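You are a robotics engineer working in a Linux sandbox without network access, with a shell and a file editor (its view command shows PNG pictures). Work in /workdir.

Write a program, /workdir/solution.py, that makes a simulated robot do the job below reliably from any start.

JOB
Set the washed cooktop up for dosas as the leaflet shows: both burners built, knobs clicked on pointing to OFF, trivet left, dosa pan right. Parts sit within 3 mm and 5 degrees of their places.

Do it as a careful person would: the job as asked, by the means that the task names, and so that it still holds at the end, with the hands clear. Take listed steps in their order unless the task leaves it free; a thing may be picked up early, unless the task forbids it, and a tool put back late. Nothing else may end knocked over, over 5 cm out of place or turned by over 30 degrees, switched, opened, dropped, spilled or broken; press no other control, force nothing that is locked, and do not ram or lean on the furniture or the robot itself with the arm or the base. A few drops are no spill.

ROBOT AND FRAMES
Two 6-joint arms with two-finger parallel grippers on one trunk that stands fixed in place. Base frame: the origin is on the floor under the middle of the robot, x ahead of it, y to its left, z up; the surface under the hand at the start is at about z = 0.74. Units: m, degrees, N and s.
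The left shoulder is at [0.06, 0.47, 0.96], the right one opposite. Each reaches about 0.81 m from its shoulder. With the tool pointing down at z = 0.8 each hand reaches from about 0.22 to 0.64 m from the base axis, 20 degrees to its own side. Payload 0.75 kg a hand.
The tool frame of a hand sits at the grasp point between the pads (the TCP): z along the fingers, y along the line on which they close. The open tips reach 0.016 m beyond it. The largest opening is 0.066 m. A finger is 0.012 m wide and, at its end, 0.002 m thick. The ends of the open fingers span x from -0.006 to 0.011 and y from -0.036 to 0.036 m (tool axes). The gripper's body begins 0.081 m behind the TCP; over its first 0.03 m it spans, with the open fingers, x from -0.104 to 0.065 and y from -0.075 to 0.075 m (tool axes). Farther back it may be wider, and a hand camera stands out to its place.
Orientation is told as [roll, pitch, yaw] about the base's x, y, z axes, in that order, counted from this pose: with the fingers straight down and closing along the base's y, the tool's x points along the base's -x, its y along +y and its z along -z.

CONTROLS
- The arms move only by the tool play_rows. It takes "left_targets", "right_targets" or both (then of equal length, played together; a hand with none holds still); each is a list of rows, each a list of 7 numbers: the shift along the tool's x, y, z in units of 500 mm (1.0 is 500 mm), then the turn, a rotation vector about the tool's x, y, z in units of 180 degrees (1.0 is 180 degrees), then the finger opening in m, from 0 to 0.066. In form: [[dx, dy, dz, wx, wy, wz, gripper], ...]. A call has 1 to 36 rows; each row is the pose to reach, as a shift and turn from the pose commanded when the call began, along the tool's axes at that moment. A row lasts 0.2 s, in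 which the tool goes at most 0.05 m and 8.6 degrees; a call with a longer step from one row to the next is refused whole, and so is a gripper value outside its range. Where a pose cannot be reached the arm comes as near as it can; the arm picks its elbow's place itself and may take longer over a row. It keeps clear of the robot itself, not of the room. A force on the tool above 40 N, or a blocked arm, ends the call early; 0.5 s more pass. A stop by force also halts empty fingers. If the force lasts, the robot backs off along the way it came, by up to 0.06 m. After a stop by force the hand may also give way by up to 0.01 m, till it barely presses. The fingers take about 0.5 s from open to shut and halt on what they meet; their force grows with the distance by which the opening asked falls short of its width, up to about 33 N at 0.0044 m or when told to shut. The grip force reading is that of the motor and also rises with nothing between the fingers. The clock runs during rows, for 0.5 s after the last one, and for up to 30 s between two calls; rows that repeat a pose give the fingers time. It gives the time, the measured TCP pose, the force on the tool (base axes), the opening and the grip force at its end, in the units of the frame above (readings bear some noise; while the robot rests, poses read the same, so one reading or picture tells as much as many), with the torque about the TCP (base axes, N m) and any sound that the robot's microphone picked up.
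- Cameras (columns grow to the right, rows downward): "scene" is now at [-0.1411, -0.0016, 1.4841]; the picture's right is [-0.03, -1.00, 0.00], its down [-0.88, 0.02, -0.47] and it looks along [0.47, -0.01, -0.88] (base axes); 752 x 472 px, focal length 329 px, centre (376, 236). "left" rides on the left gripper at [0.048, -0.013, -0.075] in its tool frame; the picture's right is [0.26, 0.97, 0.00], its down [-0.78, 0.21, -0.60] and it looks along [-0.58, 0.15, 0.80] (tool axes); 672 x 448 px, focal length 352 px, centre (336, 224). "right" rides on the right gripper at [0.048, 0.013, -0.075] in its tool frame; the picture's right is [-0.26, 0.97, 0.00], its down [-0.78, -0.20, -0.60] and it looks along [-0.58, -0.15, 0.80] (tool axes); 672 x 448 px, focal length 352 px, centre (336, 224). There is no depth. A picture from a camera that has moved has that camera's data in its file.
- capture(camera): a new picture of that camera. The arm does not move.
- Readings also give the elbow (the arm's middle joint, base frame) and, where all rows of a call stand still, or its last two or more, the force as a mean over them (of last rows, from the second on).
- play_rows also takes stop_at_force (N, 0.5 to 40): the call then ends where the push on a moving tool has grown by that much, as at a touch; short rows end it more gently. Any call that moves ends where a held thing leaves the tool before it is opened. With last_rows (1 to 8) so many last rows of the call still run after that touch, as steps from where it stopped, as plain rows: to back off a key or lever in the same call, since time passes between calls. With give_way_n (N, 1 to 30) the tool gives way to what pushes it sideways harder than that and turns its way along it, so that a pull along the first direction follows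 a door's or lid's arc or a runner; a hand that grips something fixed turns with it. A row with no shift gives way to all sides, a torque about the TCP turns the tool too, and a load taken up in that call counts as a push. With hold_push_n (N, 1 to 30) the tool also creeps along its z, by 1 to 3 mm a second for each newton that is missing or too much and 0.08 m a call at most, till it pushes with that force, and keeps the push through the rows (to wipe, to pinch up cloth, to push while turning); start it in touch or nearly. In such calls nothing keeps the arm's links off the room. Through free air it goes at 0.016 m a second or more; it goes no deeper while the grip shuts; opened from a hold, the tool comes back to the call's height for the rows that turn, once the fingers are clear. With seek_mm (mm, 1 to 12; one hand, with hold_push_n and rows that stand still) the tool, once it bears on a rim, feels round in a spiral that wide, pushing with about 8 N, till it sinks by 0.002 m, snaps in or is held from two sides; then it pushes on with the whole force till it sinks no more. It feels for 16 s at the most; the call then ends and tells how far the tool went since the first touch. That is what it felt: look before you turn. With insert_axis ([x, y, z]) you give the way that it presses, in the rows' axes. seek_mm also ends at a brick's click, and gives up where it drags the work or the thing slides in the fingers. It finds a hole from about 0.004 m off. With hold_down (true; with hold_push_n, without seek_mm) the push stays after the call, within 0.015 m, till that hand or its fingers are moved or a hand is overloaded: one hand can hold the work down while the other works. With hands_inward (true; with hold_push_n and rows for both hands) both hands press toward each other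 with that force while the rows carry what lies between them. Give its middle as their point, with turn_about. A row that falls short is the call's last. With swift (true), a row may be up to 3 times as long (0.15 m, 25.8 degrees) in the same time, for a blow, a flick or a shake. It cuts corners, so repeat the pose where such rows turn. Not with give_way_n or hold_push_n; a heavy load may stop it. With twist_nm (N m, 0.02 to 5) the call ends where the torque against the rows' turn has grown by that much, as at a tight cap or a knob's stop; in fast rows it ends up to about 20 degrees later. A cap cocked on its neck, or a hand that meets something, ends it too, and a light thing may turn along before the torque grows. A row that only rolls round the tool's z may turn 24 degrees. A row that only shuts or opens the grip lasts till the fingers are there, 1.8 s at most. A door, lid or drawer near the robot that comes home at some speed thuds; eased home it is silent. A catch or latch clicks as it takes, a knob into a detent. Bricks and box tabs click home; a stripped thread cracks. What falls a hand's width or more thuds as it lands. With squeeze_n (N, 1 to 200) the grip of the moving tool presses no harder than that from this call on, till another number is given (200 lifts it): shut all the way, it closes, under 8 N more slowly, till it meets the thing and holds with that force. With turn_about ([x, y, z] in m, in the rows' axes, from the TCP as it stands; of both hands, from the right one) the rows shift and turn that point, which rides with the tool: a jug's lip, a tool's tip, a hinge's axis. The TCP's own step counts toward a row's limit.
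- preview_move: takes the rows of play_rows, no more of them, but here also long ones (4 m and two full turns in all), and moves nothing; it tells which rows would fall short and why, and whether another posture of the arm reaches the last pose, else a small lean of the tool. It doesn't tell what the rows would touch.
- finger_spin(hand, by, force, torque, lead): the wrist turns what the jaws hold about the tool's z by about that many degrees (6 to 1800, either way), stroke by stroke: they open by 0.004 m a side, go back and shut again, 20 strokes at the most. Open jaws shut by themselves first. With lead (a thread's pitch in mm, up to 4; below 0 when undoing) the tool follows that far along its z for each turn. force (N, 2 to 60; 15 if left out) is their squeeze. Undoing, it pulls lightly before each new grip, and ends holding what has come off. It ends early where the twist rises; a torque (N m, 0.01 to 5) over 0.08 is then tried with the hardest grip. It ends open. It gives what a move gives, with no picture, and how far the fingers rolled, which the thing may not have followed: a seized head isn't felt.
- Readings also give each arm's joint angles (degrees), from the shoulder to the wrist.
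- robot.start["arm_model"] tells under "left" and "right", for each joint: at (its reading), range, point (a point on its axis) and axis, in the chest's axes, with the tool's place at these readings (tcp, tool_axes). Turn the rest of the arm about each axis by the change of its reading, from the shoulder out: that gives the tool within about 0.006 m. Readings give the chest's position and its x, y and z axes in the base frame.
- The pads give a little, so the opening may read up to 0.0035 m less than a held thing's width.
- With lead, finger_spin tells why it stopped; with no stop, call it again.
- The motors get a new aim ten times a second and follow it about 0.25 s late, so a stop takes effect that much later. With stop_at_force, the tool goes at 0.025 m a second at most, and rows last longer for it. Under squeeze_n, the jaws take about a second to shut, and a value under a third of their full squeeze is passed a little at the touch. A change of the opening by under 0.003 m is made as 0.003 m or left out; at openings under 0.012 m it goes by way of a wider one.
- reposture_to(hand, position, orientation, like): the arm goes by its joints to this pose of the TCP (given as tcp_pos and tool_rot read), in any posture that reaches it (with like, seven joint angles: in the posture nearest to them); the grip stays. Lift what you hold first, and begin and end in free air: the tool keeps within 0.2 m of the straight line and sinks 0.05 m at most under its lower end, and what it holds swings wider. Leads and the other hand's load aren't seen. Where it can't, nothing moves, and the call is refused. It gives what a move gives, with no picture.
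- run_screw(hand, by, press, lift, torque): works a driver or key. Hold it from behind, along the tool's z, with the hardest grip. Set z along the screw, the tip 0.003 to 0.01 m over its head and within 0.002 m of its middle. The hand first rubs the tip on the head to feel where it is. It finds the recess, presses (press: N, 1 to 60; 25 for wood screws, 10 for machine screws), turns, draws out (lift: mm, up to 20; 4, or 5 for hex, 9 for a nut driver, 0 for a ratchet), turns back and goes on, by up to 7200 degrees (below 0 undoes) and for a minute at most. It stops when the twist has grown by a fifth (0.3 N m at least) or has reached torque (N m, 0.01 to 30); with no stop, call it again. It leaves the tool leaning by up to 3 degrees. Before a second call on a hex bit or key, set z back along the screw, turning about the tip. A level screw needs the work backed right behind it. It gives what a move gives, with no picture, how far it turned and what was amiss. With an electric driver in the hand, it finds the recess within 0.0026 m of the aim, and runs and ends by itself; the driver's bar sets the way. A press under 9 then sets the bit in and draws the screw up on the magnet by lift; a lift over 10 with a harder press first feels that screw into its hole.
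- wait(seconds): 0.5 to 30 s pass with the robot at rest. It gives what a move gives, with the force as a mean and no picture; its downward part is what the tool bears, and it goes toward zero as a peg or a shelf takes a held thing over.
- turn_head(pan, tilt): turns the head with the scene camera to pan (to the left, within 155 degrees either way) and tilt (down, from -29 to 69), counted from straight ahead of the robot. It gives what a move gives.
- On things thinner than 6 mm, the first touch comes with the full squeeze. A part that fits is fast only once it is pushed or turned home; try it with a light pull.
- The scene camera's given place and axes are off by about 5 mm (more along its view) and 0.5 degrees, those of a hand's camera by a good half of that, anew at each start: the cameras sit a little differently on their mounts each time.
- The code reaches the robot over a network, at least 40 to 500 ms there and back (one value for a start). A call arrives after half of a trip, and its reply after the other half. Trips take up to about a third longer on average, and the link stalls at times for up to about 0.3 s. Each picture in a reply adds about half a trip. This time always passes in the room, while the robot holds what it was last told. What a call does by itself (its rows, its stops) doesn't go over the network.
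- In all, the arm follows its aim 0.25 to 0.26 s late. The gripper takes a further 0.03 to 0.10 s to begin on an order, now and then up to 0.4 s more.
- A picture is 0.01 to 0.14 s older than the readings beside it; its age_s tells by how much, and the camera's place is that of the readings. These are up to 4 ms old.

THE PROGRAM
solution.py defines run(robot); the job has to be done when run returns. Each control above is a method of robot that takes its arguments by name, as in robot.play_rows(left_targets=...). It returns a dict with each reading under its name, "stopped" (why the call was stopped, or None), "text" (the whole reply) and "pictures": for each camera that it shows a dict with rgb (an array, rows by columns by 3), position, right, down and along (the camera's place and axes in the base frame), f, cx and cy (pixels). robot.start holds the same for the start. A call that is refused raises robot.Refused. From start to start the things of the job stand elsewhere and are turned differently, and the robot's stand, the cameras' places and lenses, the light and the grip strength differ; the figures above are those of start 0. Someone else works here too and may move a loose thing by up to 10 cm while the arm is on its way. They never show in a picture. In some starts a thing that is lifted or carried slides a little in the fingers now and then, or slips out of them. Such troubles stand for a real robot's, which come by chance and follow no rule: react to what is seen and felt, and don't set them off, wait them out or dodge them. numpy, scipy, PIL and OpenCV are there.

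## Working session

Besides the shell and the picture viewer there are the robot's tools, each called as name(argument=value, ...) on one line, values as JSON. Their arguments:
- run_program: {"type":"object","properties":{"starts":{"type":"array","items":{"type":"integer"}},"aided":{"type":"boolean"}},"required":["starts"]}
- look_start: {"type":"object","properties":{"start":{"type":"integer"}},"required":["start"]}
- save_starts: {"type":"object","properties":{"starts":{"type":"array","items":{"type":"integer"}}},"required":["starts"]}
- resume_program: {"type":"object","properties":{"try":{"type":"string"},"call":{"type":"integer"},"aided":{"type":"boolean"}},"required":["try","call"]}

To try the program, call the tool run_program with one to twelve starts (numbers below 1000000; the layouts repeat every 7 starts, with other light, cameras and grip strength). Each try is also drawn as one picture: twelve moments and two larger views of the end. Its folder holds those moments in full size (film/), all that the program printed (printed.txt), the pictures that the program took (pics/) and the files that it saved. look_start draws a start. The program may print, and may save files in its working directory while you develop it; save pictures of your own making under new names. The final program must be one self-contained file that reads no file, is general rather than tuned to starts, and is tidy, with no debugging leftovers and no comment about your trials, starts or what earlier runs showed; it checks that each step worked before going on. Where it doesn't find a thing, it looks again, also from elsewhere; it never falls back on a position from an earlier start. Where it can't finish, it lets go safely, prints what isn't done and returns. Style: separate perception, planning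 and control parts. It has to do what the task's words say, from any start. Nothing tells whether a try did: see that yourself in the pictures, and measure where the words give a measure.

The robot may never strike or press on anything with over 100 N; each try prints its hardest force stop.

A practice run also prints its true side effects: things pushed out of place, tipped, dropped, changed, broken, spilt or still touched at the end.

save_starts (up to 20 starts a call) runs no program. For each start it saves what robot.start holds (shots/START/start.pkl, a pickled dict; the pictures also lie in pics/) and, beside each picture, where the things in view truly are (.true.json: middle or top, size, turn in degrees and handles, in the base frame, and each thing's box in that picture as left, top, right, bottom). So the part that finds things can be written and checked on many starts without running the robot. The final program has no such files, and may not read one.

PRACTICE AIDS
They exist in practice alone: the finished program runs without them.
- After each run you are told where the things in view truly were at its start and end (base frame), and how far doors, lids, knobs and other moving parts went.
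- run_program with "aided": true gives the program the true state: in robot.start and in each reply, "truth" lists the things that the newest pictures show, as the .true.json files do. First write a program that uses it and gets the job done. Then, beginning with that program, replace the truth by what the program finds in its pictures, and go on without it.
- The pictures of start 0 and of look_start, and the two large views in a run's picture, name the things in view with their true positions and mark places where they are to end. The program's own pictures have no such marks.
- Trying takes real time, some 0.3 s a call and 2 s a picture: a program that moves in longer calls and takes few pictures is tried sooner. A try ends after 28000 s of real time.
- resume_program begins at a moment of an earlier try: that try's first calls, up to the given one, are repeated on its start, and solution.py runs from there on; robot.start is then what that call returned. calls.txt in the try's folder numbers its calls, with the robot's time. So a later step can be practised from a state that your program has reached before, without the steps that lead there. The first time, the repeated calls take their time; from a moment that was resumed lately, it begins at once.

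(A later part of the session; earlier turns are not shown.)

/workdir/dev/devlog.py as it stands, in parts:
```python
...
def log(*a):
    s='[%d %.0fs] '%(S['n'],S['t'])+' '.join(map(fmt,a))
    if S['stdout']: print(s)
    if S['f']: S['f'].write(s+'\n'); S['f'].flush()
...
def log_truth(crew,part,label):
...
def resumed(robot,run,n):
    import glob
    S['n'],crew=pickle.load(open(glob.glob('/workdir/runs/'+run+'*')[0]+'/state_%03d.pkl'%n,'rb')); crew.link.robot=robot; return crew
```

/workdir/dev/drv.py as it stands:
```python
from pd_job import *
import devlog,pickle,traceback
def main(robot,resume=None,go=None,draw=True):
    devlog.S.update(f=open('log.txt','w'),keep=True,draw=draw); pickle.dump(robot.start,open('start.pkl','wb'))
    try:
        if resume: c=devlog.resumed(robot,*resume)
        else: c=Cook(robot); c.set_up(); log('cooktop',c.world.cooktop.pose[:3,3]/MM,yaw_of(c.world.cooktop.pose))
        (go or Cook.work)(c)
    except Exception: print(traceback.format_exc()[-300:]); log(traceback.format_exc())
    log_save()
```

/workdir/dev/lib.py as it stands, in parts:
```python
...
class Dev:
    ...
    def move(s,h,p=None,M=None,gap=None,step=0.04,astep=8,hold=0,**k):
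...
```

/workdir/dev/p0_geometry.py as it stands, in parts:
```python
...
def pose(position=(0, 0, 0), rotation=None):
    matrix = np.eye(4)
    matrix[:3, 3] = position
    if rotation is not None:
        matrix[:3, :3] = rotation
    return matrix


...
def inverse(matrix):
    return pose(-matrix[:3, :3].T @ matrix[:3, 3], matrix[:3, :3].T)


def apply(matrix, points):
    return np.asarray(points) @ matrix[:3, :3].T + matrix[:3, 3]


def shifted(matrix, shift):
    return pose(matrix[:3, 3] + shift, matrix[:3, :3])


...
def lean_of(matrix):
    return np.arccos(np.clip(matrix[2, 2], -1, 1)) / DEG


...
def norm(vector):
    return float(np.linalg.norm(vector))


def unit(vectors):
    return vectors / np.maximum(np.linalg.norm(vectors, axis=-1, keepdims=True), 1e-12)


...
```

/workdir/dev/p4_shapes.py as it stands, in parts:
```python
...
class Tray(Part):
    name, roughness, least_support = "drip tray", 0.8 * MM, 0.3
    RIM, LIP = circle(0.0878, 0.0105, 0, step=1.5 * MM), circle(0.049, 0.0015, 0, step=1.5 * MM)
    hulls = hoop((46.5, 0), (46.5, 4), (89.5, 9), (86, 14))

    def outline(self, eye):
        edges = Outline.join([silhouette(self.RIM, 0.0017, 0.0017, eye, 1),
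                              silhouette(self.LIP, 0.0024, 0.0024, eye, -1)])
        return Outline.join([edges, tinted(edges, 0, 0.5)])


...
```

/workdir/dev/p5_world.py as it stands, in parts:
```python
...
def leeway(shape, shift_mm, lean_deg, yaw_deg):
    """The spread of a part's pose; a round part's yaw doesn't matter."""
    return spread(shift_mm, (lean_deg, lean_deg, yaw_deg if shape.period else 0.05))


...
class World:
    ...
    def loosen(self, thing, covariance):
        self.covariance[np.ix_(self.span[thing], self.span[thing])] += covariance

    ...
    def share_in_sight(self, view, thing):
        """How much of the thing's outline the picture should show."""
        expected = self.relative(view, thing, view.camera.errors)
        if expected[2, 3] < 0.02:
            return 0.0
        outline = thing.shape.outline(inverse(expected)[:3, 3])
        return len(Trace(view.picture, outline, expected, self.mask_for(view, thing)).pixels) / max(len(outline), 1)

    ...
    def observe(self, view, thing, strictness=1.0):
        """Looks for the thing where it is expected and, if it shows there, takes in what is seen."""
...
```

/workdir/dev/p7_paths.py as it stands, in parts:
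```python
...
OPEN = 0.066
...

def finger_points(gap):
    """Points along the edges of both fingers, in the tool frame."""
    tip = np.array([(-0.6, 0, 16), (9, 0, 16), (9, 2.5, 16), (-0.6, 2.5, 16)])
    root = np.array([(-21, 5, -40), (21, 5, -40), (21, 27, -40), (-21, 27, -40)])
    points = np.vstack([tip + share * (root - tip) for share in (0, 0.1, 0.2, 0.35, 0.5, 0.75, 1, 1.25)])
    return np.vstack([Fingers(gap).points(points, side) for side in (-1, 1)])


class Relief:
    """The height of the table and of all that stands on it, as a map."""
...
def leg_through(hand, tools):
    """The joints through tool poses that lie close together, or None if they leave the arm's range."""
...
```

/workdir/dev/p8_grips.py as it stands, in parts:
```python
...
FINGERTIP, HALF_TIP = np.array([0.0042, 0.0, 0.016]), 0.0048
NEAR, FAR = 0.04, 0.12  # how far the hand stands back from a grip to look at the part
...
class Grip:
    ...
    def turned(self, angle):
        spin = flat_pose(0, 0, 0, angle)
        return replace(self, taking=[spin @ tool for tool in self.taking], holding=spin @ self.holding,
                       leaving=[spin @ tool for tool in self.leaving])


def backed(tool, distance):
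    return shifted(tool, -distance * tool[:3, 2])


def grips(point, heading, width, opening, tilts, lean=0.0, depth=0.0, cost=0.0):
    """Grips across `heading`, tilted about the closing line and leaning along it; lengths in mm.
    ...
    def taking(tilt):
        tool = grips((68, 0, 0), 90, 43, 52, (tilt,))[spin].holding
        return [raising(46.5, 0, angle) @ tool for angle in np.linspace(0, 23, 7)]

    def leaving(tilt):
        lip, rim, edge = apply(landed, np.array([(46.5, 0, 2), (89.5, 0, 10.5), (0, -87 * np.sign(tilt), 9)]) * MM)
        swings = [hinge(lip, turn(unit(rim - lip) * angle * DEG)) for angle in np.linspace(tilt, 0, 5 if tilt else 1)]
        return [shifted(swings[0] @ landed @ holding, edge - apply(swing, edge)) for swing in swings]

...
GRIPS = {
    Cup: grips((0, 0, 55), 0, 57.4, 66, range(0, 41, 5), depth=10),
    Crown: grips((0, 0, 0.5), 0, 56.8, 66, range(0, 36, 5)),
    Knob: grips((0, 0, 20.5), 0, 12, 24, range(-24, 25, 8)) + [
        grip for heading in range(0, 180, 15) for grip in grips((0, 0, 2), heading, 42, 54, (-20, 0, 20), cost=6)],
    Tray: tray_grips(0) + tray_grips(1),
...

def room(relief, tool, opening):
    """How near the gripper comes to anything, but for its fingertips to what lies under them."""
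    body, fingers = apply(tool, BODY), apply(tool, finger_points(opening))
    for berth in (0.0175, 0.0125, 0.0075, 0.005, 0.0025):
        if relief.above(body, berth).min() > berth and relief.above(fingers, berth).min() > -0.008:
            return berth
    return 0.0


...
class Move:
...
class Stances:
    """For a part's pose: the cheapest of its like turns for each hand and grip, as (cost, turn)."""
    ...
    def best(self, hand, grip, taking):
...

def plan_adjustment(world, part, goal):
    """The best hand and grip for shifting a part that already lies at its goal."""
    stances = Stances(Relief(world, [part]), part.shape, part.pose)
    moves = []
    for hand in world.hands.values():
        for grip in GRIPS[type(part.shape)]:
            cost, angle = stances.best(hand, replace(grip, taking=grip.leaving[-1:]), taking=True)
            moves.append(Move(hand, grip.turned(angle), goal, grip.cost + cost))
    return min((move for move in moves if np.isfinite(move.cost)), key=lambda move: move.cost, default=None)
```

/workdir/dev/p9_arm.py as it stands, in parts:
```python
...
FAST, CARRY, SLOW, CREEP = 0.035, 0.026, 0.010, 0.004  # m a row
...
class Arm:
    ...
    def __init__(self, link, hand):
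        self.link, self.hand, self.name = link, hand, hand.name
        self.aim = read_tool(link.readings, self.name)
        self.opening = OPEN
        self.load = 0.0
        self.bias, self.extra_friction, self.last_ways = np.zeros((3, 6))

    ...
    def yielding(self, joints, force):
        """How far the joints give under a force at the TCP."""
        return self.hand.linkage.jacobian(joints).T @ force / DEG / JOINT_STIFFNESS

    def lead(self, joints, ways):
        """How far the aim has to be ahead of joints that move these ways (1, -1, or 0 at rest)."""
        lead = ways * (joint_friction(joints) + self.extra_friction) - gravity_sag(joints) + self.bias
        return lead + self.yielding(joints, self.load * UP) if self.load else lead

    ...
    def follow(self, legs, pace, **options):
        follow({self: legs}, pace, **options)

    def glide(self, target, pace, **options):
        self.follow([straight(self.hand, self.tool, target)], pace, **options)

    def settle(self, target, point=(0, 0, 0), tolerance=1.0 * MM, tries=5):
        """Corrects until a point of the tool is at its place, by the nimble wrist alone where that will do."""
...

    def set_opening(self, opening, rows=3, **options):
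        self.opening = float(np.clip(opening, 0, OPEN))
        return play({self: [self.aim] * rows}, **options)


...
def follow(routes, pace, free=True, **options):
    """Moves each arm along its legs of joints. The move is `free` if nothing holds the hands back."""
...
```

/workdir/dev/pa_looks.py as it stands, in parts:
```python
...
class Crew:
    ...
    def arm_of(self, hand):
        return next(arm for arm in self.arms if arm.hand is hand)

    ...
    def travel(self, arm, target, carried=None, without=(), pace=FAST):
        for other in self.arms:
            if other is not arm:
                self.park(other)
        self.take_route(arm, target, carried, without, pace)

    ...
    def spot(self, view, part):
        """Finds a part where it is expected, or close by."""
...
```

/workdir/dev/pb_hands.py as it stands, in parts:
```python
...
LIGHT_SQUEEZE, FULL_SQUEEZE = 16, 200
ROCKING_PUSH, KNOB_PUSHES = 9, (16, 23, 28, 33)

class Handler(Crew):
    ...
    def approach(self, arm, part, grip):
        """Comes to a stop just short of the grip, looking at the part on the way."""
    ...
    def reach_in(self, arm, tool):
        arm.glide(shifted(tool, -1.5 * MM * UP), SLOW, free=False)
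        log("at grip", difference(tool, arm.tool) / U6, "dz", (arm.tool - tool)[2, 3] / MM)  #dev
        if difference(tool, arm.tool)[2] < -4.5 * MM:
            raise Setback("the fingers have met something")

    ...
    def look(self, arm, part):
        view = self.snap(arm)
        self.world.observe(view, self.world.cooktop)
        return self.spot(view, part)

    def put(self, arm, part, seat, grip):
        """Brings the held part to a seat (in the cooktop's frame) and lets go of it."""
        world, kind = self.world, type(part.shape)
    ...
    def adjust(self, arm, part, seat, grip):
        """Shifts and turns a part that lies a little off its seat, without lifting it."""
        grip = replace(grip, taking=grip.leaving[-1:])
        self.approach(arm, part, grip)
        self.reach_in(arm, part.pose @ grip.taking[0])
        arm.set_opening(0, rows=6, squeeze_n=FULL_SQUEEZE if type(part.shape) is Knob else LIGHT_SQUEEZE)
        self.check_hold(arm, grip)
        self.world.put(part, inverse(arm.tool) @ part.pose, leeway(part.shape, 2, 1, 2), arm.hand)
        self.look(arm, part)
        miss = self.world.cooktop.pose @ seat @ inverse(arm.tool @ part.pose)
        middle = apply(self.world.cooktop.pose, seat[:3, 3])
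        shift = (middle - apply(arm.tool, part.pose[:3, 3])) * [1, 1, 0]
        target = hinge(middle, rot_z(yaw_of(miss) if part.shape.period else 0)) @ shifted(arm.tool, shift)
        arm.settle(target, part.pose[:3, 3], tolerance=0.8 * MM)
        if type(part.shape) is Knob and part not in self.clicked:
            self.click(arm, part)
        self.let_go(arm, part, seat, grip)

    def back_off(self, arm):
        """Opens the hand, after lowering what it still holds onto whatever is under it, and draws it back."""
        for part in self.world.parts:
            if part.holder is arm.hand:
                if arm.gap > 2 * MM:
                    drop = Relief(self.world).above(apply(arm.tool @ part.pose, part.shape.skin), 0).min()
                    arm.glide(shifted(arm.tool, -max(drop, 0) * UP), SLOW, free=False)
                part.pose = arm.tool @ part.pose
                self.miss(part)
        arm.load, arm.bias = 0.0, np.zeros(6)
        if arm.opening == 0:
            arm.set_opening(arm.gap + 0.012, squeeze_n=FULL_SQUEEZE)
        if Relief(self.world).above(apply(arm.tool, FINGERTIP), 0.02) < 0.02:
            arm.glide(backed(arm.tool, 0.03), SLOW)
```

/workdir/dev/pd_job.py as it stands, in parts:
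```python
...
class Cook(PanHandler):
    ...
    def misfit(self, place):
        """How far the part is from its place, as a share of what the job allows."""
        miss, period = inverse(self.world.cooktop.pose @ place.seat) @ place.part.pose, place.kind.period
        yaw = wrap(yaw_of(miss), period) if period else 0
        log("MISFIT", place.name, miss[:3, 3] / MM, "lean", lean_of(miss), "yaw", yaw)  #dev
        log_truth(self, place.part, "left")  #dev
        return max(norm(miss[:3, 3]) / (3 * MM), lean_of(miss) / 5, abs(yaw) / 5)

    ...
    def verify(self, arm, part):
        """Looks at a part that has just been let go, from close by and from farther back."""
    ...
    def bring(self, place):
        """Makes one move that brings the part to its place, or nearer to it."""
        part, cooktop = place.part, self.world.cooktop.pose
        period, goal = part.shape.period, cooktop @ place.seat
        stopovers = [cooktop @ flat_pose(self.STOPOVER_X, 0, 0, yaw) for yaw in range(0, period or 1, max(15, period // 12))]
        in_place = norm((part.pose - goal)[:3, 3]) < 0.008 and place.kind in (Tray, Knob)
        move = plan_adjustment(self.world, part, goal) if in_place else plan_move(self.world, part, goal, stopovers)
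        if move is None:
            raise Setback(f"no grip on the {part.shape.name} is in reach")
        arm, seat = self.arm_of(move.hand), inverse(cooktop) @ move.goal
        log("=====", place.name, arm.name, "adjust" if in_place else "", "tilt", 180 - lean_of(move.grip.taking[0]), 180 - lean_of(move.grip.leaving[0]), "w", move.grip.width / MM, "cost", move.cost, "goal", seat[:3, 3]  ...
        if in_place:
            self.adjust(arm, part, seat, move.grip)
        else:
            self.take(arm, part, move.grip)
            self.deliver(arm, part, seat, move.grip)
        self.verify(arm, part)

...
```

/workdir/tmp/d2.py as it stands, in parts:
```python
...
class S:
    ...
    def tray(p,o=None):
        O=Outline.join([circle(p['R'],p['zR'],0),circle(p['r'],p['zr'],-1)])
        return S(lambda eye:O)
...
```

```bash
cd /workdir; grep -n "^\[1[4-7][0-9] " runs/035_start1/log.txt | grep -v short | cut -c1-210 | head -60; ls runs/035_start1/fits | sed -n '1,200p' | tr '\n' ' ' | cut -c1-2500
```

```text
270:[140 329s] INHAND down true [  1.6   63.75 -18.06] est [  1.48  63.52 -16.71]
271:[140 329s] TRUTH down Tray [ 583. -187.  838.] z [822. 855.] yaw 60 tilt 5 | est-true [-5.03 -1.5  -0.73] dyaw 0 lean 10.4
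273:[144 335s]   fit right cooktop  OK sup 0.59 len 185 sur 0.429 [-0.02  0.12 -0.01  0.01  0.02 -0.02] sd [0.33 0.23 0.36 0.07 0.1  0.09]
274:[144 335s]   fit right drip tray  OK sup 0.716 len 200 sur 1.07 [ 2.31 -0.67  0.3   0.26  0.24  0.01] sd [0.25 0.14 0.47 0.26 0.35 0.11]
276:[146 338s]   fit right cooktop  OK sup 0.588 len 285 sur 0.463 [ 0.06 -0.14 -0.06 -0.03 -0.01 -0.04] sd [0.24 0.19 0.26 0.06 0.08 0.07]
277:[146 338s]   fit right drip tray  OK sup 0.598 len 279 sur 1.45 [-0.06 -0.02  0.39  0.03  0.46  0.01] sd [0.16 0.12 0.39 0.22 0.27 0.1 ]
278:[146 338s] MISFIT right drip tray [-1.99  1.38  0.52] lean 0.696 yaw 0
279:[146 338s] TRUTH left Tray [ 584. -184.  830.] z [823. 837.] yaw 60 tilt 0 | est-true [-5.07 -2.73  0.65] dyaw 0 lean 0.646
280:[146 338s] ===== right drip tray right adjust tilt 0 22.8 w 43 cost 1 goal [   0. -135.  -12.] 0
282:[148 341s]   fit right drip tray  OK sup 0.589 len 268 sur 0.838 [-0.16  0.12  0.31 -0.03  0.18 -0.  ] sd [0.14 0.11 0.37 0.21 0.25 0.14]
284:[150 344s]   fit right drip tray  OK sup 0.691 len 202 sur 0.562 [ 0.12  0.05  0.04  0.1  -0.03 -0.01] sd [0.19 0.12 0.36 0.19 0.24 0.15]
285:[150 344s]   settle [ 1.16 -2.12 -0.68 -0.25 -0.02  0.03]
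287:[151 346s]   settle [ 1.   -0.73 -0.35  0.14 -0.06 -0.1 ]
288:[152 349s] at grip [-0.67  0.4   0.78 -0.04 -0.35  0.08] dz -0.976
289:[154 351s]   fit right cooktop  BAD sup 0.123 len 29 sur 0.387 [-0.08 -0.1  -0.   -0.01  0.   -0.02] sd [0.43 0.26 0.47 0.14 0.15 0.15]
290:[154 351s]   fit right drip tray held OK sup 0.713 len 156 sur 2.16 [-0.75 -3.96  1.09  0.43 -0.4  -0.  ] sd [0.31 0.14 0.61 0.31 0.43 0.07]
291:[154 351s]   settle [0.06 4.79 0.   0.   0.   0.  ]
293:[155 354s]   settle [ 0.08  1.66 -0.27  0.1  -0.11  0.11]
295:[156 356s]   settle [-1.07  0.87  0.01 -0.08  0.11 -0.22]
297:[157 358s]   settle [-0.86  0.53  0.23 -0.19  0.02 -0.24]
299:[158 359s]   settle [-0.18  0.34  0.37 -0.3  -0.17  0.25]
301:[162 366s]   fit right cooktop  OK sup 0.604 len 183 sur 0.687 [-0.21 -0.09  0.17  0.05  0.02  0.05] sd [0.33 0.23 0.41 0.09 0.1  0.09]
302:[162 366s]   fit right drip tray  OK sup 0.689 len 204 sur 1.06 [-2.19  0.8   0.1  -0.4  -0.16  0.  ] sd [0.24 0.16 0.49 0.29 0.35 0.12]
304:[164 369s]   fit right cooktop  OK sup 0.574 len 292 sur 0.474 [ 0.02 -0.09 -0.14 -0.03 -0.02 -0.03] sd [0.23 0.2  0.27 0.06 0.08 0.07]
305:[164 369s]   fit right drip tray  OK sup 0.573 len 286 sur 1.18 [ 0.32  0.12 -0.02  0.05 -0.11  0.01] sd [0.14 0.11 0.29 0.22 0.26 0.1 ]
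306:[164 369s] MISFIT right drip tray [-1.95  0.87  0.1 ] lean 0.413 yaw 0
307:[164 369s] TRUTH left Tray [ 584. -185.  830.] z [823. 837.] yaw 60 tilt 0 | est-true [-5.02 -2.24  0.32] dyaw 0 lean 0.368
308:[164 369s] ===== right drip tray right adjust tilt 0 22.8 w 43 cost 1 goal [   0. -135.  -12.] 0
310:[166 371s]   fit right drip tray  OK sup 0.567 len 273 sur 0.559 [-0.05 -0.05  0.15  0.02 -0.09  0.  ] sd [0.13 0.11 0.31 0.2  0.24 0.11]
312:[168 374s]   fit right drip tray  OK sup 0.694 len 178 sur 0.618 [-0.07  0.15  0.16 -0.02  0.03 -0.  ] sd [0.21 0.13 0.35 0.2  0.22 0.14]
313:[168 374s]   settle [-1.37  0.12  1.63 -0.05  0.23  0.18]
314:[169 378s] at grip [ 2.32 -0.3  -0.25  0.16  0.38 -0.1 ] dz 0.736
315:[171 380s]   fit right cooktop  BAD sup 0.11 len 32 sur 0.473 [-0.09 -0.13 -0.   -0.01  0.   -0.02] sd [0.39 0.26 0.45 0.14 0.14 0.13]
316:[171 380s]   fit right drip tray held OK sup 0.746 len 170 sur 3.2 [ 3.86  4.28  1.57 -1.16  0.02 -0.  ] sd [0.25 0.17 0.59 0.38 0.31 0.07]
317:[171 380s]   settle [1.91 5.1  0.   0.   0.   0.  ]
318:[172 383s] STOP play_rows stopped in row 5 (right hand): the held thing left the tool; the commanded pose is now the measured one
319:[172 383s] SETBACK stopped in row 5 (right hand): the held thing left the tool; the commanded pose is now the measured one
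320:[172 383s] MISSING drip tray [ 584.47 -190.97  829.21]
322:[176 395s]   sighting drip tray [ 583.51 -184.44  835.27] 0.479 1.79
323:[176 395s]   sighting drip tray [ 580.6  -185.45  835.27] 0.332 0.988
324:[176 395s]   sighting drip tray [ 544.27 -183.06  835.27] 0.292 0.593
325:[176 395s]   fit right drip tray  BAD sup 0.482 len 513 sur 5.52 [-1.09 -0.08 -8.34  0.47  0.73  0.01] sd [0.14 0.09 0.38 0.33 0.32 0.18]
327:[179 407s]   sighting drip tray [ 582.47 -185.65  835.27] 0.466 1.78
328:[179 407s]   sighting drip tray [ 548.03 -194.56  835.27] 0.315 0.49
329:[179 407s]   sighting drip tray [672.72 -97.37 835.27] 0.253 0.496
330:[179 407s]   fit right drip tray  BAD sup 0.536 len 529 sur 5.8 [-0.02 -0.05 -9.07 -0.95 -0.01 -0.  ] sd [0.08 0.18 0.32 0.17 0.19 0.18]
004_cooktop.jpg 016_cooktop.jpg 029_cooktop.jpg 031_burner_crown.jpg 031_burner_cup.jpg 031_dosa_pan.jpg 031_drip_tray.jpg 031_knob.jpg 031_pan_support.jpg 031_trivet.jpg 033_burner_cup.jpg 035_burner_cup.jpg 039_burner_cup.jpg 041_burner_cup.jpg 041_cooktop.jpg 043_burner_cup.jpg 043_cooktop.jpg 051_burner_cup.jpg 051_cooktop.jpg 053_burner_cup.jpg 053_cooktop.jpg 056_burner_cup.jpg 058_burner_cup.jpg 062_burner_cup.jpg 064_burner_cup.jpg 064_cooktop.jpg 066_burner_cup.jpg 066_cooktop.jpg 072_burner_cup.jpg 072_cooktop.jpg 074_burner_cup.jpg 074_cooktop.jpg 077_drip_tray.jpg 079_drip_tray.jpg 088_drip_tray.jpg 090_cooktop.jpg 090_drip_tray.jpg 092_cooktop.jpg 092_drip_tray.jpg 100_cooktop_BAD.jpg 100_drip_tray.jpg 102_cooktop.jpg 102_drip_tray.jpg 104_drip_tray.jpg 106_drip_tray.jpg 110_cooktop_BAD.jpg 110_drip_tray.jpg 117_cooktop_BAD.jpg 117_drip_tray.jpg 119_cooktop.jpg 119_drip_tray.jpg 122_drip_tray.jpg 124_drip_tray.jpg 133_drip_tray.jpg 136_cooktop_BAD.jpg 136_drip_tray.jpg 138_cooktop.jpg 138_drip_tray.jpg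 144_cooktop.jpg 144_drip_tray.jpg 146_cooktop.jpg 146_drip_tray.jpg 148_drip_tray.jpg 150_drip_tray.jpg 154_cooktop_BAD.jpg 154_drip_tray.jpg 162_cooktop.jpg 162_drip_tray.jpg 164_cooktop.jpg 164_drip_tray.jpg 166_drip_tray.jpg 168_drip_tray.jpg 171_cooktop_BAD.jpg 171_drip_tray.jpg 176_drip_tray_BAD.jpg 179_drip_tray_BAD.jpg 182_drip_tray_BAD.jpg 184_drip_tray.jpg 186_drip_tray.jpg 186_drip_tray_BAD.jpg 188_drip_tray.jpg 190_drip_tray.jpg 192_drip_tray.jpg 202_drip_tray.jpg 202_drip_tray_BAD.jpg 204_drip_tray.jpg 211_cooktop_BAD.jpg 211_drip_tray.jpg 220_drip_tray.jpg 222_drip_tray.jpg 224_drip_tray.jpg 226_drip_tray.jpg 228_drip_tray.jpg 233_drip_tray.jpg 235_drip_tray.jpg 
```

```bash
cd /workdir; python3 - <<'E'
def sub(f,a,b,n=1):
    s=open(f).read(); assert s.count(a)>=1,(f,a); open(f,'w').write(s.replace(a,b) if n==0 else s.replace(a,b,n))
sub('dev/p9_arm.py','''        self.load = 0.0
        self.bias''','''        self.load, self.pull = 0.0, np.zeros(3)  # N: what the hand is to bear, and to pull with on the level
        self.bias''')
sub('dev/p9_arm.py','''        return lead + self.yielding(joints, self.load * UP) if self.load else lead''','''        return lead + self.yielding(joints, self.load * UP + self.pull) if self.load else lead''')
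sub('dev/p9_arm.py','''    def set_opening(''','''    def drag(self, shift, tolerance=0.6 * MM):
        """Shifts the fingertips on the level, pulling harder while they are held back. Tells how far they went."""
        goal = shifted(self.tool, shift)
        for _ in range(6):
            self.glide(goal, CREEP, free=False)
            miss = (apply(goal, FINGERTIP) - apply(self.tool, FINGERTIP)) * [1, 1, 0]
            log("  drag", miss / MM, self.pull, self.link.readings[self.name + "_contact_force"])  #dev
            if norm(miss) < tolerance:
                break
            self.pull = np.clip(self.pull + 0.4 * miss / MM, -5, 5)
        self.pull = np.zeros(3)
        self.glide(shifted(self.tool, -0.5 * MM * UP), CREEP, free=False)
        return (shift + apply(self.tool, FINGERTIP) - apply(goal, FINGERTIP)) * [1, 1, 0]

    def set_opening(''')
sub('dev/p8_grips.py','''def room(''','''TOUCHES = {Tray: grips((70, 0, 8), 0, 0, 0, range(-40, 1, 5))}  # closed fingertips, for dragging a part


def room(''')
sub('dev/p8_grips.py','''        for grip in GRIPS[type(part.shape)]:
            cost, angle = stances''','''        for grip in {**GRIPS, **TOUCHES}[type(part.shape)]:
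            cost, angle = stances''')
sub('dev/pb_hands.py','''    def back_off(''','''    def slide(self, arm, part, seat, touch):
        """Presses the fingertips on a round part that lies a little off its seat, and drags it there."""
        self.approach(arm, part, touch)
        self.reach_in(arm, part.pose @ touch.holding)
        arm.load = -DRAGGING_PUSH
        arm.glide(shifted(arm.tool, -1.5 * MM * UP), CREEP, free=False)
        for _ in range(3):
            self.world.loosen(part, leeway(part.shape, (1.5, 1.5, 0.1), 0.2, 0))
            self.look(arm, part)
            miss = (self.world.cooktop.pose @ seat - part.pose)[:3, 3] * [1, 1, 0]
            log("slide miss", miss / MM, self.link.readings[arm.name + "_contact_force"]); log_truth(self, part, "slide")  #dev
            if norm(miss) < 0.9 * MM:
                break
            part.pose = shifted(part.pose, arm.drag(miss))
        arm.load = 0.0
        arm.follow([leg_through(arm.hand, [shifted(arm.tool, step * UP) for step in (0, 0.004, 0.008)])], CREEP)
        arm.glide(backed(arm.tool, NEAR - 0.008), SLOW)
        self.world.loosen(part, leeway(part.shape, (2, 2, 0.3), 0.3, 0))

    def back_off(''')
sub('dev/pb_hands.py','ROCKING_PUSH, KNOB_PUSHES = 9,','DRAGGING_PUSH, ROCKING_PUSH, KNOB_PUSHES = 4, 9,')
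sub('dev/pb_hands.py','''        self.world.observe(view, self.world.cooktop)
        return self.spot(view, part)''','''        self.world.observe(view, self.world.cooktop)
        for other in self.seated:
            if type(other.shape) in (Cup, Crown) and self.world.share_in_sight(view, other) > 0.5:
                self.world.observe(view, other)
        return self.spot(view, part)''')
sub('dev/devlog.py','crew.link.robot=robot; return crew','''crew.link.robot=robot
    for a in crew.arms: a.__dict__.setdefault('pull',np.zeros(3))
    return crew''')
E
cat > dev/e5.py <<'E'
from drv import *
def go(c):
    W=c.world; place=c.places[2]; part=place.part; c.seated.discard(part)
    for off in ((3,0),(0,0),(0,-3.5),(0,0),(-3,2),(0,0)):
        seat=shifted(place.seat,np.r_[off,0]*MM)
        m=plan_adjustment(W,part,W.cooktop.pose@seat); arm=c.arm_of(m.hand)
        log('=====',off,arm.name,180-lean_of(m.grip.holding),m.cost)
        try: c.slide(arm,part,seat,m.grip); c.verify(arm,part); c.misfit(place)
        except Setback as e: log('SETBACK',e); c.back_off(arm)
E
cat > solution.py <<'E'
import sys; sys.path.insert(0,'/workdir/dev')
from e5 import *
def run(robot): main(robot,('035',119),go)
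E
```

```text
(no output)
```

resume_program(try="035_start1", call=119, aided=true)

```text
start 1: the program ran to its end; ended at 372 s after 35 calls; force stops 0; side effects: none; picture: runs/036_start1/film.png
truly, at the start (base frame, m): burner cup middle [0.344, 0.085, 0.776], turned -83.0 degrees; washed drip tray middle [0.289, 0.223, 0.747], turned -90.0 degrees; brass burner crown middle [0.353, -0.101, 0.748], turned -107.0 degrees; washed pan support middle [0.608, 0.325, 0.755], turned -50.0 degrees; burner cup middle [0.347, -0.003, 0.776], turned -85.0 degrees; washed drip tray middle [0.308, -0.495, 0.747], turned -98.0 degrees; brass burner crown middle [0.241, -0.068, 0.748], turned -107.0 degrees; washed pan support middle [0.329, 0.466, 0.755], turned -42.0 degrees; washed trivet middle [0.339, -0.311, 0.745], turned -91.0 degrees; washed dosa pan middle [0.62, -0.458, 0.753], turned -3.0 degrees; cooktop knob middle [0.235, 0.076, 0.756], turned -50.0 degrees; cooktop knob middle [0.351, -0.191, 0.756], turned -138.0 degrees
truly, at the end (base frame, m): burner cup middle [0.585, 0.084, 0.8], turned -113.0 degrees; washed drip tray middle [0.594, 0.073, 0.833], turned -67.0 degrees; brass burner crown middle [0.353, -0.101, 0.748], turned -107.0 degrees; washed pan support middle [0.608, 0.325, 0.755], turned -50.0 degrees; burner cup middle [0.585, -0.185, 0.8], turned -75.0 degrees; washed drip tray middle [0.308, -0.495, 0.747], turned -98.0 degrees; brass burner crown middle [0.241, -0.068, 0.748], turned -107.0 degrees; washed pan support middle [0.329, 0.466, 0.755], turned -42.0 degrees; washed trivet middle [0.339, -0.311, 0.745], turned -91.0 degrees; washed dosa pan middle [0.62, -0.458, 0.753], turned -3.0 degrees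; cooktop knob middle [0.235, 0.076, 0.756], turned -50.0 degrees; cooktop knob middle [0.351, -0.191, 0.756], turned -138.0 degrees; leaflet middle [0.849, -0.05, 0.993], turned -90.0 degrees
hand, self.relief, self.pose @ flat_pose(0, 0, 0, angle) @ tools, grip.opening), angle)
                                    ~~~~~~~~~~^~~~~~~~~~~~~~~~~~~~~~~~~~~
ValueError: matmul: Input operand 0 does not have enough dimensions (has 0, gufunc core with signature (n?,k),(k,m?)->(n?,m?) requires 1)
```

```bash
cd /workdir; dev/lg 036 200 170 | cut -d'|' -f1 | grep -v "at grip"
```

```text
[119 0s] ===== (3, 0) left 10 0.538
[126 290s] slide miss [ 2.94  0.41 -0.  ] [7.2, -5.2, 4.3]
[126 290s] TRUTH slide Tray [585.  85. 830.] z [823. 838.] yaw -97 tilt 0 
[127 292s]   drag [1.02 1.42 0.  ] [0. 0. 0.] [8.0, -6.7, 4.7]
[128 294s]   drag [-2.59 -5.43  0.  ] [0.41 0.57 0.  ] [0.8, -1.7, 1.2]
[129 296s]   drag [11.12 15.33  0.  ] [-0.63 -1.61  0.  ] [6.8, -5.6, 2.5]
[130 299s]   drag [-38.78 -57.35  -0.  ] [3.82 4.53 0.  ] [5.6, -2.1, 1.1]
[131 305s]   drag [27.8  33.85  0.  ] [-5. -5.  0.] [7.8, 2.3, 0.9]
[132 309s]   drag [-44.9  -68.05  -0.  ] [5. 5. 0.] [1.1, -1.4, -0.1]
[134 311s] slide miss [-44.52 -67.14  -0.  ] [-0.8, -0.3, 1.7]
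[134 311s] TRUTH slide Tray [592.  71. 833.] z [816. 850.] yaw -83 tilt 5 
[135 318s]   drag [3.8  0.51 0.  ] [0. 0. 0.] [5.8, -4.5, 0.5]
[136 320s]   drag [-4.64 -8.66  0.  ] [1.52 0.2  0.  ] [0.1, 0.2, -1.4]
[137 323s]   drag [20.6  28.42  0.  ] [-0.33 -3.26  0.  ] [5.1, -3.8, 1.4]
[138 327s]   drag [-21.14 -29.3    0.  ] [5. 5. 0.] [-10.7, -2.0, -6.9]
[139 331s]   drag [28.74 36.08  0.  ] [-3.46 -5.    0.  ] [3.5, 2.7, 1.0]
[140 336s]   drag [-42.8  -63.61  -0.  ] [5. 5. 0.] [7.1, -5.3, 1.7]
[142 338s] slide miss [-39.96 -61.2   -0.  ] [-1.7, 1.3, 0.8]
[142 338s] TRUTH slide Tray [594.  71. 834.] z [817. 850.] yaw -65 tilt 5 
[143 344s]   drag [3.74 0.26 0.  ] [0. 0. 0.] [0.8, -0.8, 0.7]
[144 347s]   drag [-2.68 -4.03  0.  ] [1.5 0.1 0. ] [1.4, -2.9, -0.3]
[145 349s]   drag [ 9.91 10.25  0.  ] [ 0.42 -1.51  0.  ] [-8.0, 7.4, 0.1]
[146 352s]   drag [-29.56 -40.07  -0.  ] [4.39 2.59 0.  ] [1.8, -1.3, 0.2]
[147 357s]   drag [28.04 33.92  0.  ] [-5. -5.  0.] [13.1, 0.0, 4.2]
[148 362s]   drag [-24.9  -31.41   0.  ] [5. 5. 0.] [8.6, -13.7, -2.0]
[154 372s] MISSING drip tray [607.85 110.64 824.65]
[154 372s] SETBACK the drip tray is not where it was put
ValueError: matmul: Input operand 0 does not have enough dimensions (has 0, gufunc core with signature (n?,k),(k,m?)->(n?,m?) requires 1)
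```

```bash
cd /workdir; python3 - <<'E'
def sub(f,a,b,n=1):
    s=open(f).read(); assert s.count(a)>=1,(f,a); open(f,'w').write(s.replace(a,b) if n==0 else s.replace(a,b,n))
sub('dev/p9_arm.py','''        self.load, self.pull = 0.0, np.zeros(3)  # N: what the hand is to bear, and to pull with on the level
''','''        self.load = 0.0
''')
sub('dev/p9_arm.py','self.load * UP + self.pull','self.load * UP')
s=open('dev/p9_arm.py').read(); a=s.index('    def drag('); b=s.index('    def set_opening(')
s=s[:a]+'''    def drag(self, shift, tolerance=0.6 * MM):
        """Shifts the fingertips on the level, aiming beyond while they are held back. Tells how far they went."""
        start, beyond = self.tool, np.zeros(3)
        for _ in range(4):
            self.glide(shifted(start, shift + beyond), CREEP, free=False)
            gone = (apply(self.tool, FINGERTIP) - apply(start, FINGERTIP)) * [1, 1, 0]
            log("  drag", (shift - gone) / MM, beyond / MM, self.link.readings[self.name + "_contact_force"])  #dev
            if norm(shift - gone) < tolerance:
                break
            beyond += 0.7 * (shift - gone)
        return gone

'''+s[b:]
open('dev/p9_arm.py','w').write(s)
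sub('dev/devlog.py','''
    for a in crew.arms: a.__dict__.setdefault('pull',np.zeros(3))
    return crew''','; return crew')
sub('dev/pb_hands.py','DRAGGING_PUSH, ROCKING_PUSH, KNOB_PUSHES = 4, 9,','DRAGGING_PUSH, ROCKING_PUSH, KNOB_PUSHES = 5, 9,')
E
```

```text
(no output)
```

resume_program(try="035_start1", call=119, aided=true)

```text
start 1: the program ran to its end; ended at 515 s after 140 calls; force stops 0; side effects: none; picture: runs/037_start1/film.png
truly, at the start (base frame, m): burner cup middle [0.344, 0.085, 0.776], turned -83.0 degrees; washed drip tray middle [0.289, 0.223, 0.747], turned -90.0 degrees; brass burner crown middle [0.353, -0.101, 0.748], turned -107.0 degrees; washed pan support middle [0.608, 0.325, 0.755], turned -50.0 degrees; burner cup middle [0.347, -0.003, 0.776], turned -85.0 degrees; washed drip tray middle [0.308, -0.495, 0.747], turned -98.0 degrees; brass burner crown middle [0.241, -0.068, 0.748], turned -107.0 degrees; washed pan support middle [0.329, 0.466, 0.755], turned -42.0 degrees; washed trivet middle [0.339, -0.311, 0.745], turned -91.0 degrees; washed dosa pan middle [0.62, -0.458, 0.753], turned -3.0 degrees; cooktop knob middle [0.235, 0.076, 0.756], turned -50.0 degrees; cooktop knob middle [0.351, -0.191, 0.756], turned -138.0 degrees
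truly, at the end (base frame, m): burner cup middle [0.585, 0.084, 0.8], turned -114.0 degrees; washed drip tray middle [0.581, 0.088, 0.83], turned -98.0 degrees; brass burner crown middle [0.353, -0.101, 0.748], turned -107.0 degrees; washed pan support middle [0.608, 0.325, 0.755], turned -50.0 degrees; burner cup middle [0.585, -0.185, 0.8], turned -75.0 degrees; washed drip tray middle [0.308, -0.495, 0.747], turned -98.0 degrees; brass burner crown middle [0.241, -0.068, 0.748], turned -107.0 degrees; washed pan support middle [0.329, 0.466, 0.755], turned -42.0 degrees; washed trivet middle [0.339, -0.311, 0.745], turned -91.0 degrees; washed dosa pan middle [0.62, -0.458, 0.753], turned -3.0 degrees; cooktop knob middle [0.235, 0.076, 0.756], turned -50.0 degrees; cooktop knob middle [0.351, -0.191, 0.756], turned -138.0 degrees; leaflet middle [0.849, -0.05, 0.993], turned -90.0 degrees
```

```bash
cd /workdir; dev/lg 037 200 170 | cut -d'|' -f1 | grep -v "at grip" | sed 's/ z \[.*//' | head -90
```

```text
[119 0s] ===== (3, 0) left 10 0.538
[127 292s] slide miss [ 1.75  1.09 -0.  ] [8.7, -6.5, 5.5]
[127 292s] TRUTH slide Tray [585.  84. 830.]
[128 294s]   drag [ 2.91  0.19 -0.  ] [0. 0. 0.] [-10.3, 6.3, 1.0]
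[129 296s]   drag [-0.11  0.9   0.  ] [2.04 0.13 0.  ] [6.4, -5.1, 3.2]
[130 298s]   drag [-0.16  0.67  0.  ] [1.96 0.76 0.  ] [7.5, -6.0, 3.8]
[131 300s]   drag [0.17 0.43 0.  ] [1.85 1.23 0.  ] [3.0, -3.3, 2.3]
[132 300s] slide miss [ 3.12 -0.61 -0.  ] [3.0, -3.3, 2.3]
[132 300s] TRUTH slide Tray [584.  86. 830.]
[133 302s]   drag [ 2.36 -0.41 -0.  ] [0. 0. 0.] [-0.3, -0.4, 1.9]
[134 305s]   drag [0.79 1.05 0.  ] [ 1.65 -0.28  0.  ] [1.6, -1.8, 2.1]
[135 307s]   drag [0.36 0.26 0.  ] [2.2  0.45 0.  ] [1.6, -2.3, 2.3]
[136 307s] slide miss [ 4.03 -2.   -0.  ] [1.6, -2.3, 2.3]
[136 307s] TRUTH slide Tray [583.  87. 830.]
[137 309s]   drag [ 2.89 -1.95  0.  ] [0. 0. 0.] [-5.7, 3.3, 2.5]
[138 311s]   drag [-1.14  1.4   0.  ] [ 2.02 -1.37  0.  ] [7.6, -5.5, 4.6]
[139 313s]   drag [-0.71  1.07  0.  ] [ 1.22 -0.39  0.  ] [7.7, -4.7, 1.4]
[140 315s]   drag [ 0.85 -0.15  0.  ] [0.73 0.37 0.  ] [4.6, -3.2, 1.5]
[145 324s] MISFIT left drip tray [-2.37  3.03  0.98] lean 0.57 yaw 0
[145 324s] TRUTH left Tray [581.  88. 830.]
[145 324s] ===== (0, 0) left 10 0.5
[152 334s] slide miss [ 2.47 -3.17 -0.  ] [7.1, -3.5, 3.9]
[152 334s] TRUTH slide Tray [581.  88. 830.]
[153 337s]   drag [ 0.53 -1.95  0.  ] [0. 0. 0.] [2.6, -2.9, 4.2]
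[154 339s]   drag [-0.33 -1.11  0.  ] [ 0.37 -1.37  0.  ] [-0.7, 0.1, 1.9]
[155 341s]   drag [-1.5   0.66  0.  ] [ 0.14 -2.14  0.  ] [9.2, -6.5, 4.3]
[156 343s]   drag [ 0.43 -0.19  0.  ] [-0.9  -1.68  0.  ] [10.3, -6.6, 5.2]
[157 343s] slide miss [ 2.53 -2.96 -0.  ] [10.3, -6.6, 5.2]
[157 343s] TRUTH slide Tray [581.  88. 830.]
[158 345s]   drag [ 1.54 -1.92  0.  ] [0. 0. 0.] [-0.2, 0.3, 3.1]
[159 347s]   drag [-1.57 -0.03  0.  ] [ 1.08 -1.34  0.  ] [9.4, -7.4, 4.4]
[160 349s]   drag [-0.15 -0.23  0.  ] [-0.02 -1.36  0.  ] [-2.3, 0.5, 2.8]
[161 349s] slide miss [ 2.57 -3.2  -0.  ] [-2.3, 0.5, 2.8]
[161 349s] TRUTH slide Tray [581.  88. 830.]
[162 352s]   drag [ 1.77 -2.6   0.  ] [0. 0. 0.] [-7.0, 4.0, 2.9]
[163 354s]   drag [-0.76  0.16  0.  ] [ 1.24 -1.82  0.  ] [8.2, -6.4, 4.1]
[164 356s]   drag [-0.65  0.15  0.  ] [ 0.71 -1.7   0.  ] [10.2, -6.4, 4.6]
[165 358s]   drag [-0.49  0.36  0.  ] [ 0.25 -1.6   0.  ] [6.5, -5.1, 5.4]
[170 366s] MISFIT left drip tray [-3.16  2.96  1.23] lean 0.0587 yaw 0
[170 366s] TRUTH left Tray [581.  88. 830.]
[170 366s] ===== (0, -3.5) left 10 0.5
[178 379s] slide miss [ 2.68 -6.56 -0.  ] [-2.5, -0.2, 2.5]
[178 379s] TRUTH slide Tray [581.  88. 830.]
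[179 382s]   drag [-1.23 -1.82  0.  ] [0. 0. 0.] [4.6, -3.1, 2.8]
[180 384s]   drag [-0.46 -0.28  0.  ] [-0.86 -1.28  0.  ] [3.8, -3.5, 1.4]
[181 384s] slide miss [ 0.02 -3.93 -0.  ] [3.8, -3.5, 1.4]
[181 384s] TRUTH slide Tray [581.  88. 830.]
[182 386s]   drag [-1.46 -2.44  0.  ] [0. 0. 0.] [3.8, -2.9, 3.0]
[183 388s]   drag [-2.09 -1.62  0.  ] [-1.02 -1.71  0.  ] [5.0, -3.1, 1.8]
[184 390s]   drag [-1.13 -1.88  0.  ] [-2.48 -2.84  0.  ] [-4.4, 4.5, 2.4]
[185 393s]   drag [ 0.06 -1.33  0.  ] [-3.28 -4.16  0.  ] [-8.4, 7.7, 1.8]
[186 393s] slide miss [ 2.76 -6.43 -0.  ] [-8.4, 7.7, 1.8]
[186 393s] TRUTH slide Tray [581.  88. 830.]
[187 396s]   drag [-0.5 -3.3  0. ] [0. 0. 0.] [-6.2, 3.6, 0.9]
[188 398s]   drag [-0.9   1.15  0.  ] [-0.35 -2.31  0.  ] [2.3, -0.6, 1.8]
[189 400s]   drag [0.34 0.47 0.  ] [-0.98 -1.5   0.  ] [-0.8, 1.1, 1.2]
[194 408s] MISFIT left drip tray [-3.27  2.93  1.3 ] lean 0.098 yaw 0
[194 408s] TRUTH left Tray [581.  88. 830.]
[194 408s] ===== (0, 0) left 10 0.5
[202 421s] slide miss [ 2.73 -3.18 -0.  ] [4.6, -4.3, 5.6]
[202 421s] TRUTH slide Tray [581.  88. 830.]
[203 423s]   drag [ 0.68 -0.67  0.  ] [0. 0. 0.] [3.8, -2.6, 2.3]
[204 425s]   drag [-0.22  0.09  0.  ] [ 0.48 -0.47  0.  ] [2.1, -0.7, 2.4]
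[205 425s] slide miss [ 2.63 -3.32 -0.  ] [2.1, -0.7, 2.4]
[205 425s] TRUTH slide Tray [581.  88. 830.]
[206 428s]   drag [ 0.77 -2.11  0.  ] [0. 0. 0.] [-3.6, 2.7, 1.7]
[207 430s]   drag [ 0.05 -0.02  0.  ] [ 0.54 -1.47  0.  ] [-1.4, 1.2, 0.7]
[208 430s] slide miss [ 2.53 -2.79 -0.  ] [-1.4, 1.2, 0.7]
[208 430s] TRUTH slide Tray [581.  88. 830.]
[209 432s]   drag [ 1.77 -2.21  0.  ] [0. 0. 0.] [-6.4, 5.7, 0.2]
[210 434s]   drag [ 0.06 -0.32  0.  ] [ 1.24 -1.55  0.  ] [5.1, -3.3, 0.9]
[215 443s] MISFIT left drip tray [-3.38  2.93  1.35] lean 0.0349 yaw 0
[215 443s] TRUTH left Tray [581.  88. 830.]
[215 443s] ===== (-3, 2) left 10 0.498
[223 456s] slide miss [-0.05 -1.05 -0.  ] [4.3, -3.4, 3.4]
[223 456s] TRUTH slide Tray [581.  88. 830.]
[224 458s]   drag [-0.88 -0.38  0.  ] [0. 0. 0.] [5.5, -3.9, 4.0]
[225 460s]   drag [-0.76 -0.46  0.  ] [-0.61 -0.26  0.  ] [-0.2, -0.3, 2.2]
[226 462s]   drag [-0.42 -0.57  0.  ] [-1.14 -0.58  0.  ] [5.2, -3.6, 2.9]
[227 464s]   drag [ 0.45 -0.99  0.  ] [-1.44 -0.98  0.  ] [-3.4, 3.7, 1.6]
[228 464s] slide miss [-0.22 -0.97 -0.  ] [-3.4, 3.7, 1.6]
[228 464s] TRUTH slide Tray [581.  88. 830.]
[229 466s]   drag [ 0.34 -0.95 -0.  ] [0. 0. 0.] [1.2, -0.5, 2.7]
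[230 468s]   drag [-0.84 -0.06  0.  ] [ 0.24 -0.66  0.  ] [-0.7, 0.9, 1.7]
[231 470s]   drag [-0.76 -0.03  0.  ] [-0.35 -0.7   0.  ] [3.5, -2.1, 3.0]
[232 471s]   drag [-0.76 -0.03  0.  ] [-0.88 -0.73  0.  ] [-0.2, 0.2, 2.3]
[233 471s] slide miss [-0.13 -0.81 -0.  ] [-0.2, 0.2, 2.3]
[233 471s] TRUTH slide Tray [581.  88. 830.]
[238 480s] MISFIT left drip tray [-2.57  2.99  1.34] lean 0.658 yaw 0
[238 480s] TRUTH left Tray [581.  88. 830.]
```

```bash
cd /workdir; python3 - <<'E'
def sub(f,a,b,n=1):
    s=open(f).read(); assert s.count(a)>=1,(f,a); open(f,'w').write(s.replace(a,b) if n==0 else s.replace(a,b,n))
def cut(f,a,b,new=''):
    s=open(f).read(); i=s.index(a); j=s.index(b,i) if b else len(s); open(f,'w').write(s[:i]+new+s[j:])
cut('dev/p9_arm.py','    def drag(','    def set_opening(')
cut('dev/p8_grips.py','TOUCHES =','def room(','''# The open fingers go down on either side of the cup, into the tray's hole, and push its lip to and fro.
CENTRING = [replace(grip, taking=[grip.holding, shifted(grip.holding, (0.022, 0, 0))])
            for grip in grips((0, 0, -1), 0, 66, 66, range(0, 46, 5))]


def centring_stroke(tool, way):
    """How far the open fingers go this way until they touch the lip of a tray that sits in the frame's middle."""
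    points = apply(tool, finger_points(OPEN, np.linspace(0, 0.3, 35)))
    points = points[points[:, 2] < max(Tray.LIP_TOP, points[:, 2].min() + MM)]
    aside = points @ np.cross(way, UP)
    return (np.sqrt(np.maximum(Tray.HOLE ** 2 - aside ** 2, 0)) - points @ way).min()


''')
cut('dev/p8_grips.py','def plan_adjustment(',None,'''def plan_adjustment(world, part, goal):
    """The best hand and grip for shifting a part that already lies close to its goal."""
    kind = type(part.shape)
    stances = Stances(Relief(world, [part]), part.shape, goal if kind is Tray else part.pose)
    moves = []
    for hand in world.hands.values():
        for grip in CENTRING if kind is Tray else GRIPS[kind]:
            cost, angle = stances.best(hand, grip, taking=True)
            moves.append(Move(hand, grip.turned(angle), goal, grip.cost + cost))
    return min((move for move in moves if np.isfinite(move.cost)), key=lambda move: move.cost, default=None)
''')
sub('dev/p7_paths.py','def finger_points(gap):','def finger_points(gap, shares=(0, 0.1, 0.2, 0.35, 0.5, 0.75, 1, 1.25)):')
sub('dev/p7_paths.py','for share in (0, 0.1, 0.2, 0.35, 0.5, 0.75, 1, 1.25)])','for share in shares])')
sub('dev/p4_shapes.py','''    RIM, LIP = circle''','''    HOLE, LIP_TOP = 0.0465, 0.004
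    RIM, LIP = circle''')
sub('dev/pb_hands.py','''        grip = replace(grip, taking=grip.leaving[-1:])
''','')
sub('dev/pb_hands.py','DRAGGING_PUSH, ROCKING_PUSH, KNOB_PUSHES = 5, 9,','ROCKING_PUSH, KNOB_PUSHES = 9,')
cut('dev/pb_hands.py','    def slide(','    def back_off(','''    def centre(self, arm, tray, seat, grip):
        """Pushes a tray to the middle of its well with the open fingers in its hole."""
        world = self.world

        def miss():
            world.loosen(tray, leeway(tray.shape, (2, 2, 0.2), 0.2, 0))
            self.look(arm, tray)
            log("  tray at", (inverse(world.cooktop.pose @ seat) @ tray.pose)[:3, 3] / MM); log_truth(self, tray, "centre")  #dev
            return -(inverse(world.cooktop.pose @ seat) @ tray.pose)[:3, 3] * [1, 1, 0]

        def stance(shift):
            return world.cooktop.pose @ seat @ shifted(grip.holding, shift)

        arm.opening = OPEN
        self.travel(arm, backed(stance(0), NEAR))
        off = miss()
        arm.settle(backed(stance(0), NEAR), FINGERTIP)
        self.reach_in(arm, stance(0))
        ahead = unit((grip.taking[1] - grip.taking[0])[:3, 3])
        for way in np.outer((1, -1, 1), ahead if off @ ahead > 0 else -ahead):
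            spare = 2 * MM
            for _ in range(3 if norm(off) > MM else 0):
                here = inverse(world.cooktop.pose @ seat) @ arm.tool
                gone = (here - grip.holding)[:3, 3] @ way
                arm.settle(stance((gone + centring_stroke(here, way) - spare) * way), FINGERTIP, 0.7 * MM)
                here = inverse(world.cooktop.pose @ seat) @ arm.tool
                log("stroke", way @ ahead, "spare", centring_stroke(here, way) / MM, "at", (here - grip.holding)[:3, 3] / MM, "way", way)  #dev
                off = miss()
                if off @ way < 0.6 * MM:
                    break
                spare = centring_stroke(here, way) - off @ way
        arm.glide(stance(0), CREEP)
        arm.glide(backed(stance(0), NEAR), SLOW)

''')
sub('dev/pd_job.py','''        if in_place:
            self.adjust(arm, part, seat, move.grip)''','''        if in_place:
            (self.centre if place.kind is Tray else self.adjust)(arm, part, seat, move.grip)''')
E
cat > dev/e5.py <<'E'
from drv import *
def go(c):
    W=c.world; place=c.places[2]; part=place.part; c.seated.discard(part)
    for off in ((3,-2),(0,0),(-3,2),(0,0),(1.5,2),(0,0)):
        seat=shifted(place.seat,np.r_[off,0]*MM)
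        m=plan_adjustment(W,part,W.cooktop.pose@seat); arm=c.arm_of(m.hand)
        log('=====',off,arm.name,180-lean_of(m.grip.holding),m.cost,m.grip.holding[:3,0])
        try: c.centre(arm,part,seat,m.grip); c.verify(arm,part); c.misfit(place)
        except Setback as e: log('SETBACK',e); c.back_off(arm)
E
```

```text
(no output)
```

resume_program(try="035_start1", call=119, aided=true)

```text
start 1: the program ran to its end; ended at 566 s after 146 calls; force stops 0; side effects: none; picture: runs/038_start1/film.png
truly, at the start (base frame, m): burner cup middle [0.344, 0.085, 0.776], turned -83.0 degrees; washed drip tray middle [0.289, 0.223, 0.747], turned -90.0 degrees; brass burner crown middle [0.353, -0.101, 0.748], turned -107.0 degrees; washed pan support middle [0.608, 0.325, 0.755], turned -50.0 degrees; burner cup middle [0.347, -0.003, 0.776], turned -85.0 degrees; washed drip tray middle [0.308, -0.495, 0.747], turned -98.0 degrees; brass burner crown middle [0.241, -0.068, 0.748], turned -107.0 degrees; washed pan support middle [0.329, 0.466, 0.755], turned -42.0 degrees; washed trivet middle [0.339, -0.311, 0.745], turned -91.0 degrees; washed dosa pan middle [0.62, -0.458, 0.753], turned -3.0 degrees; cooktop knob middle [0.235, 0.076, 0.756], turned -50.0 degrees; cooktop knob middle [0.351, -0.191, 0.756], turned -138.0 degrees
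truly, at the end (base frame, m): burner cup middle [0.585, 0.084, 0.8], turned -114.0 degrees; washed drip tray middle [0.585, 0.085, 0.83], turned -98.0 degrees; brass burner crown middle [0.353, -0.101, 0.748], turned -107.0 degrees; washed pan support middle [0.608, 0.325, 0.755], turned -50.0 degrees; burner cup middle [0.585, -0.185, 0.8], turned -75.0 degrees; washed drip tray middle [0.308, -0.495, 0.747], turned -98.0 degrees; brass burner crown middle [0.241, -0.068, 0.748], turned -107.0 degrees; washed pan support middle [0.329, 0.466, 0.755], turned -42.0 degrees; washed trivet middle [0.339, -0.311, 0.745], turned -91.0 degrees; washed dosa pan middle [0.62, -0.458, 0.753], turned -3.0 degrees; cooktop knob middle [0.235, 0.076, 0.756], turned -50.0 degrees; cooktop knob middle [0.351, -0.191, 0.756], turned -138.0 degrees; leaflet middle [0.849, -0.05, 0.993], turned -90.0 degrees
```

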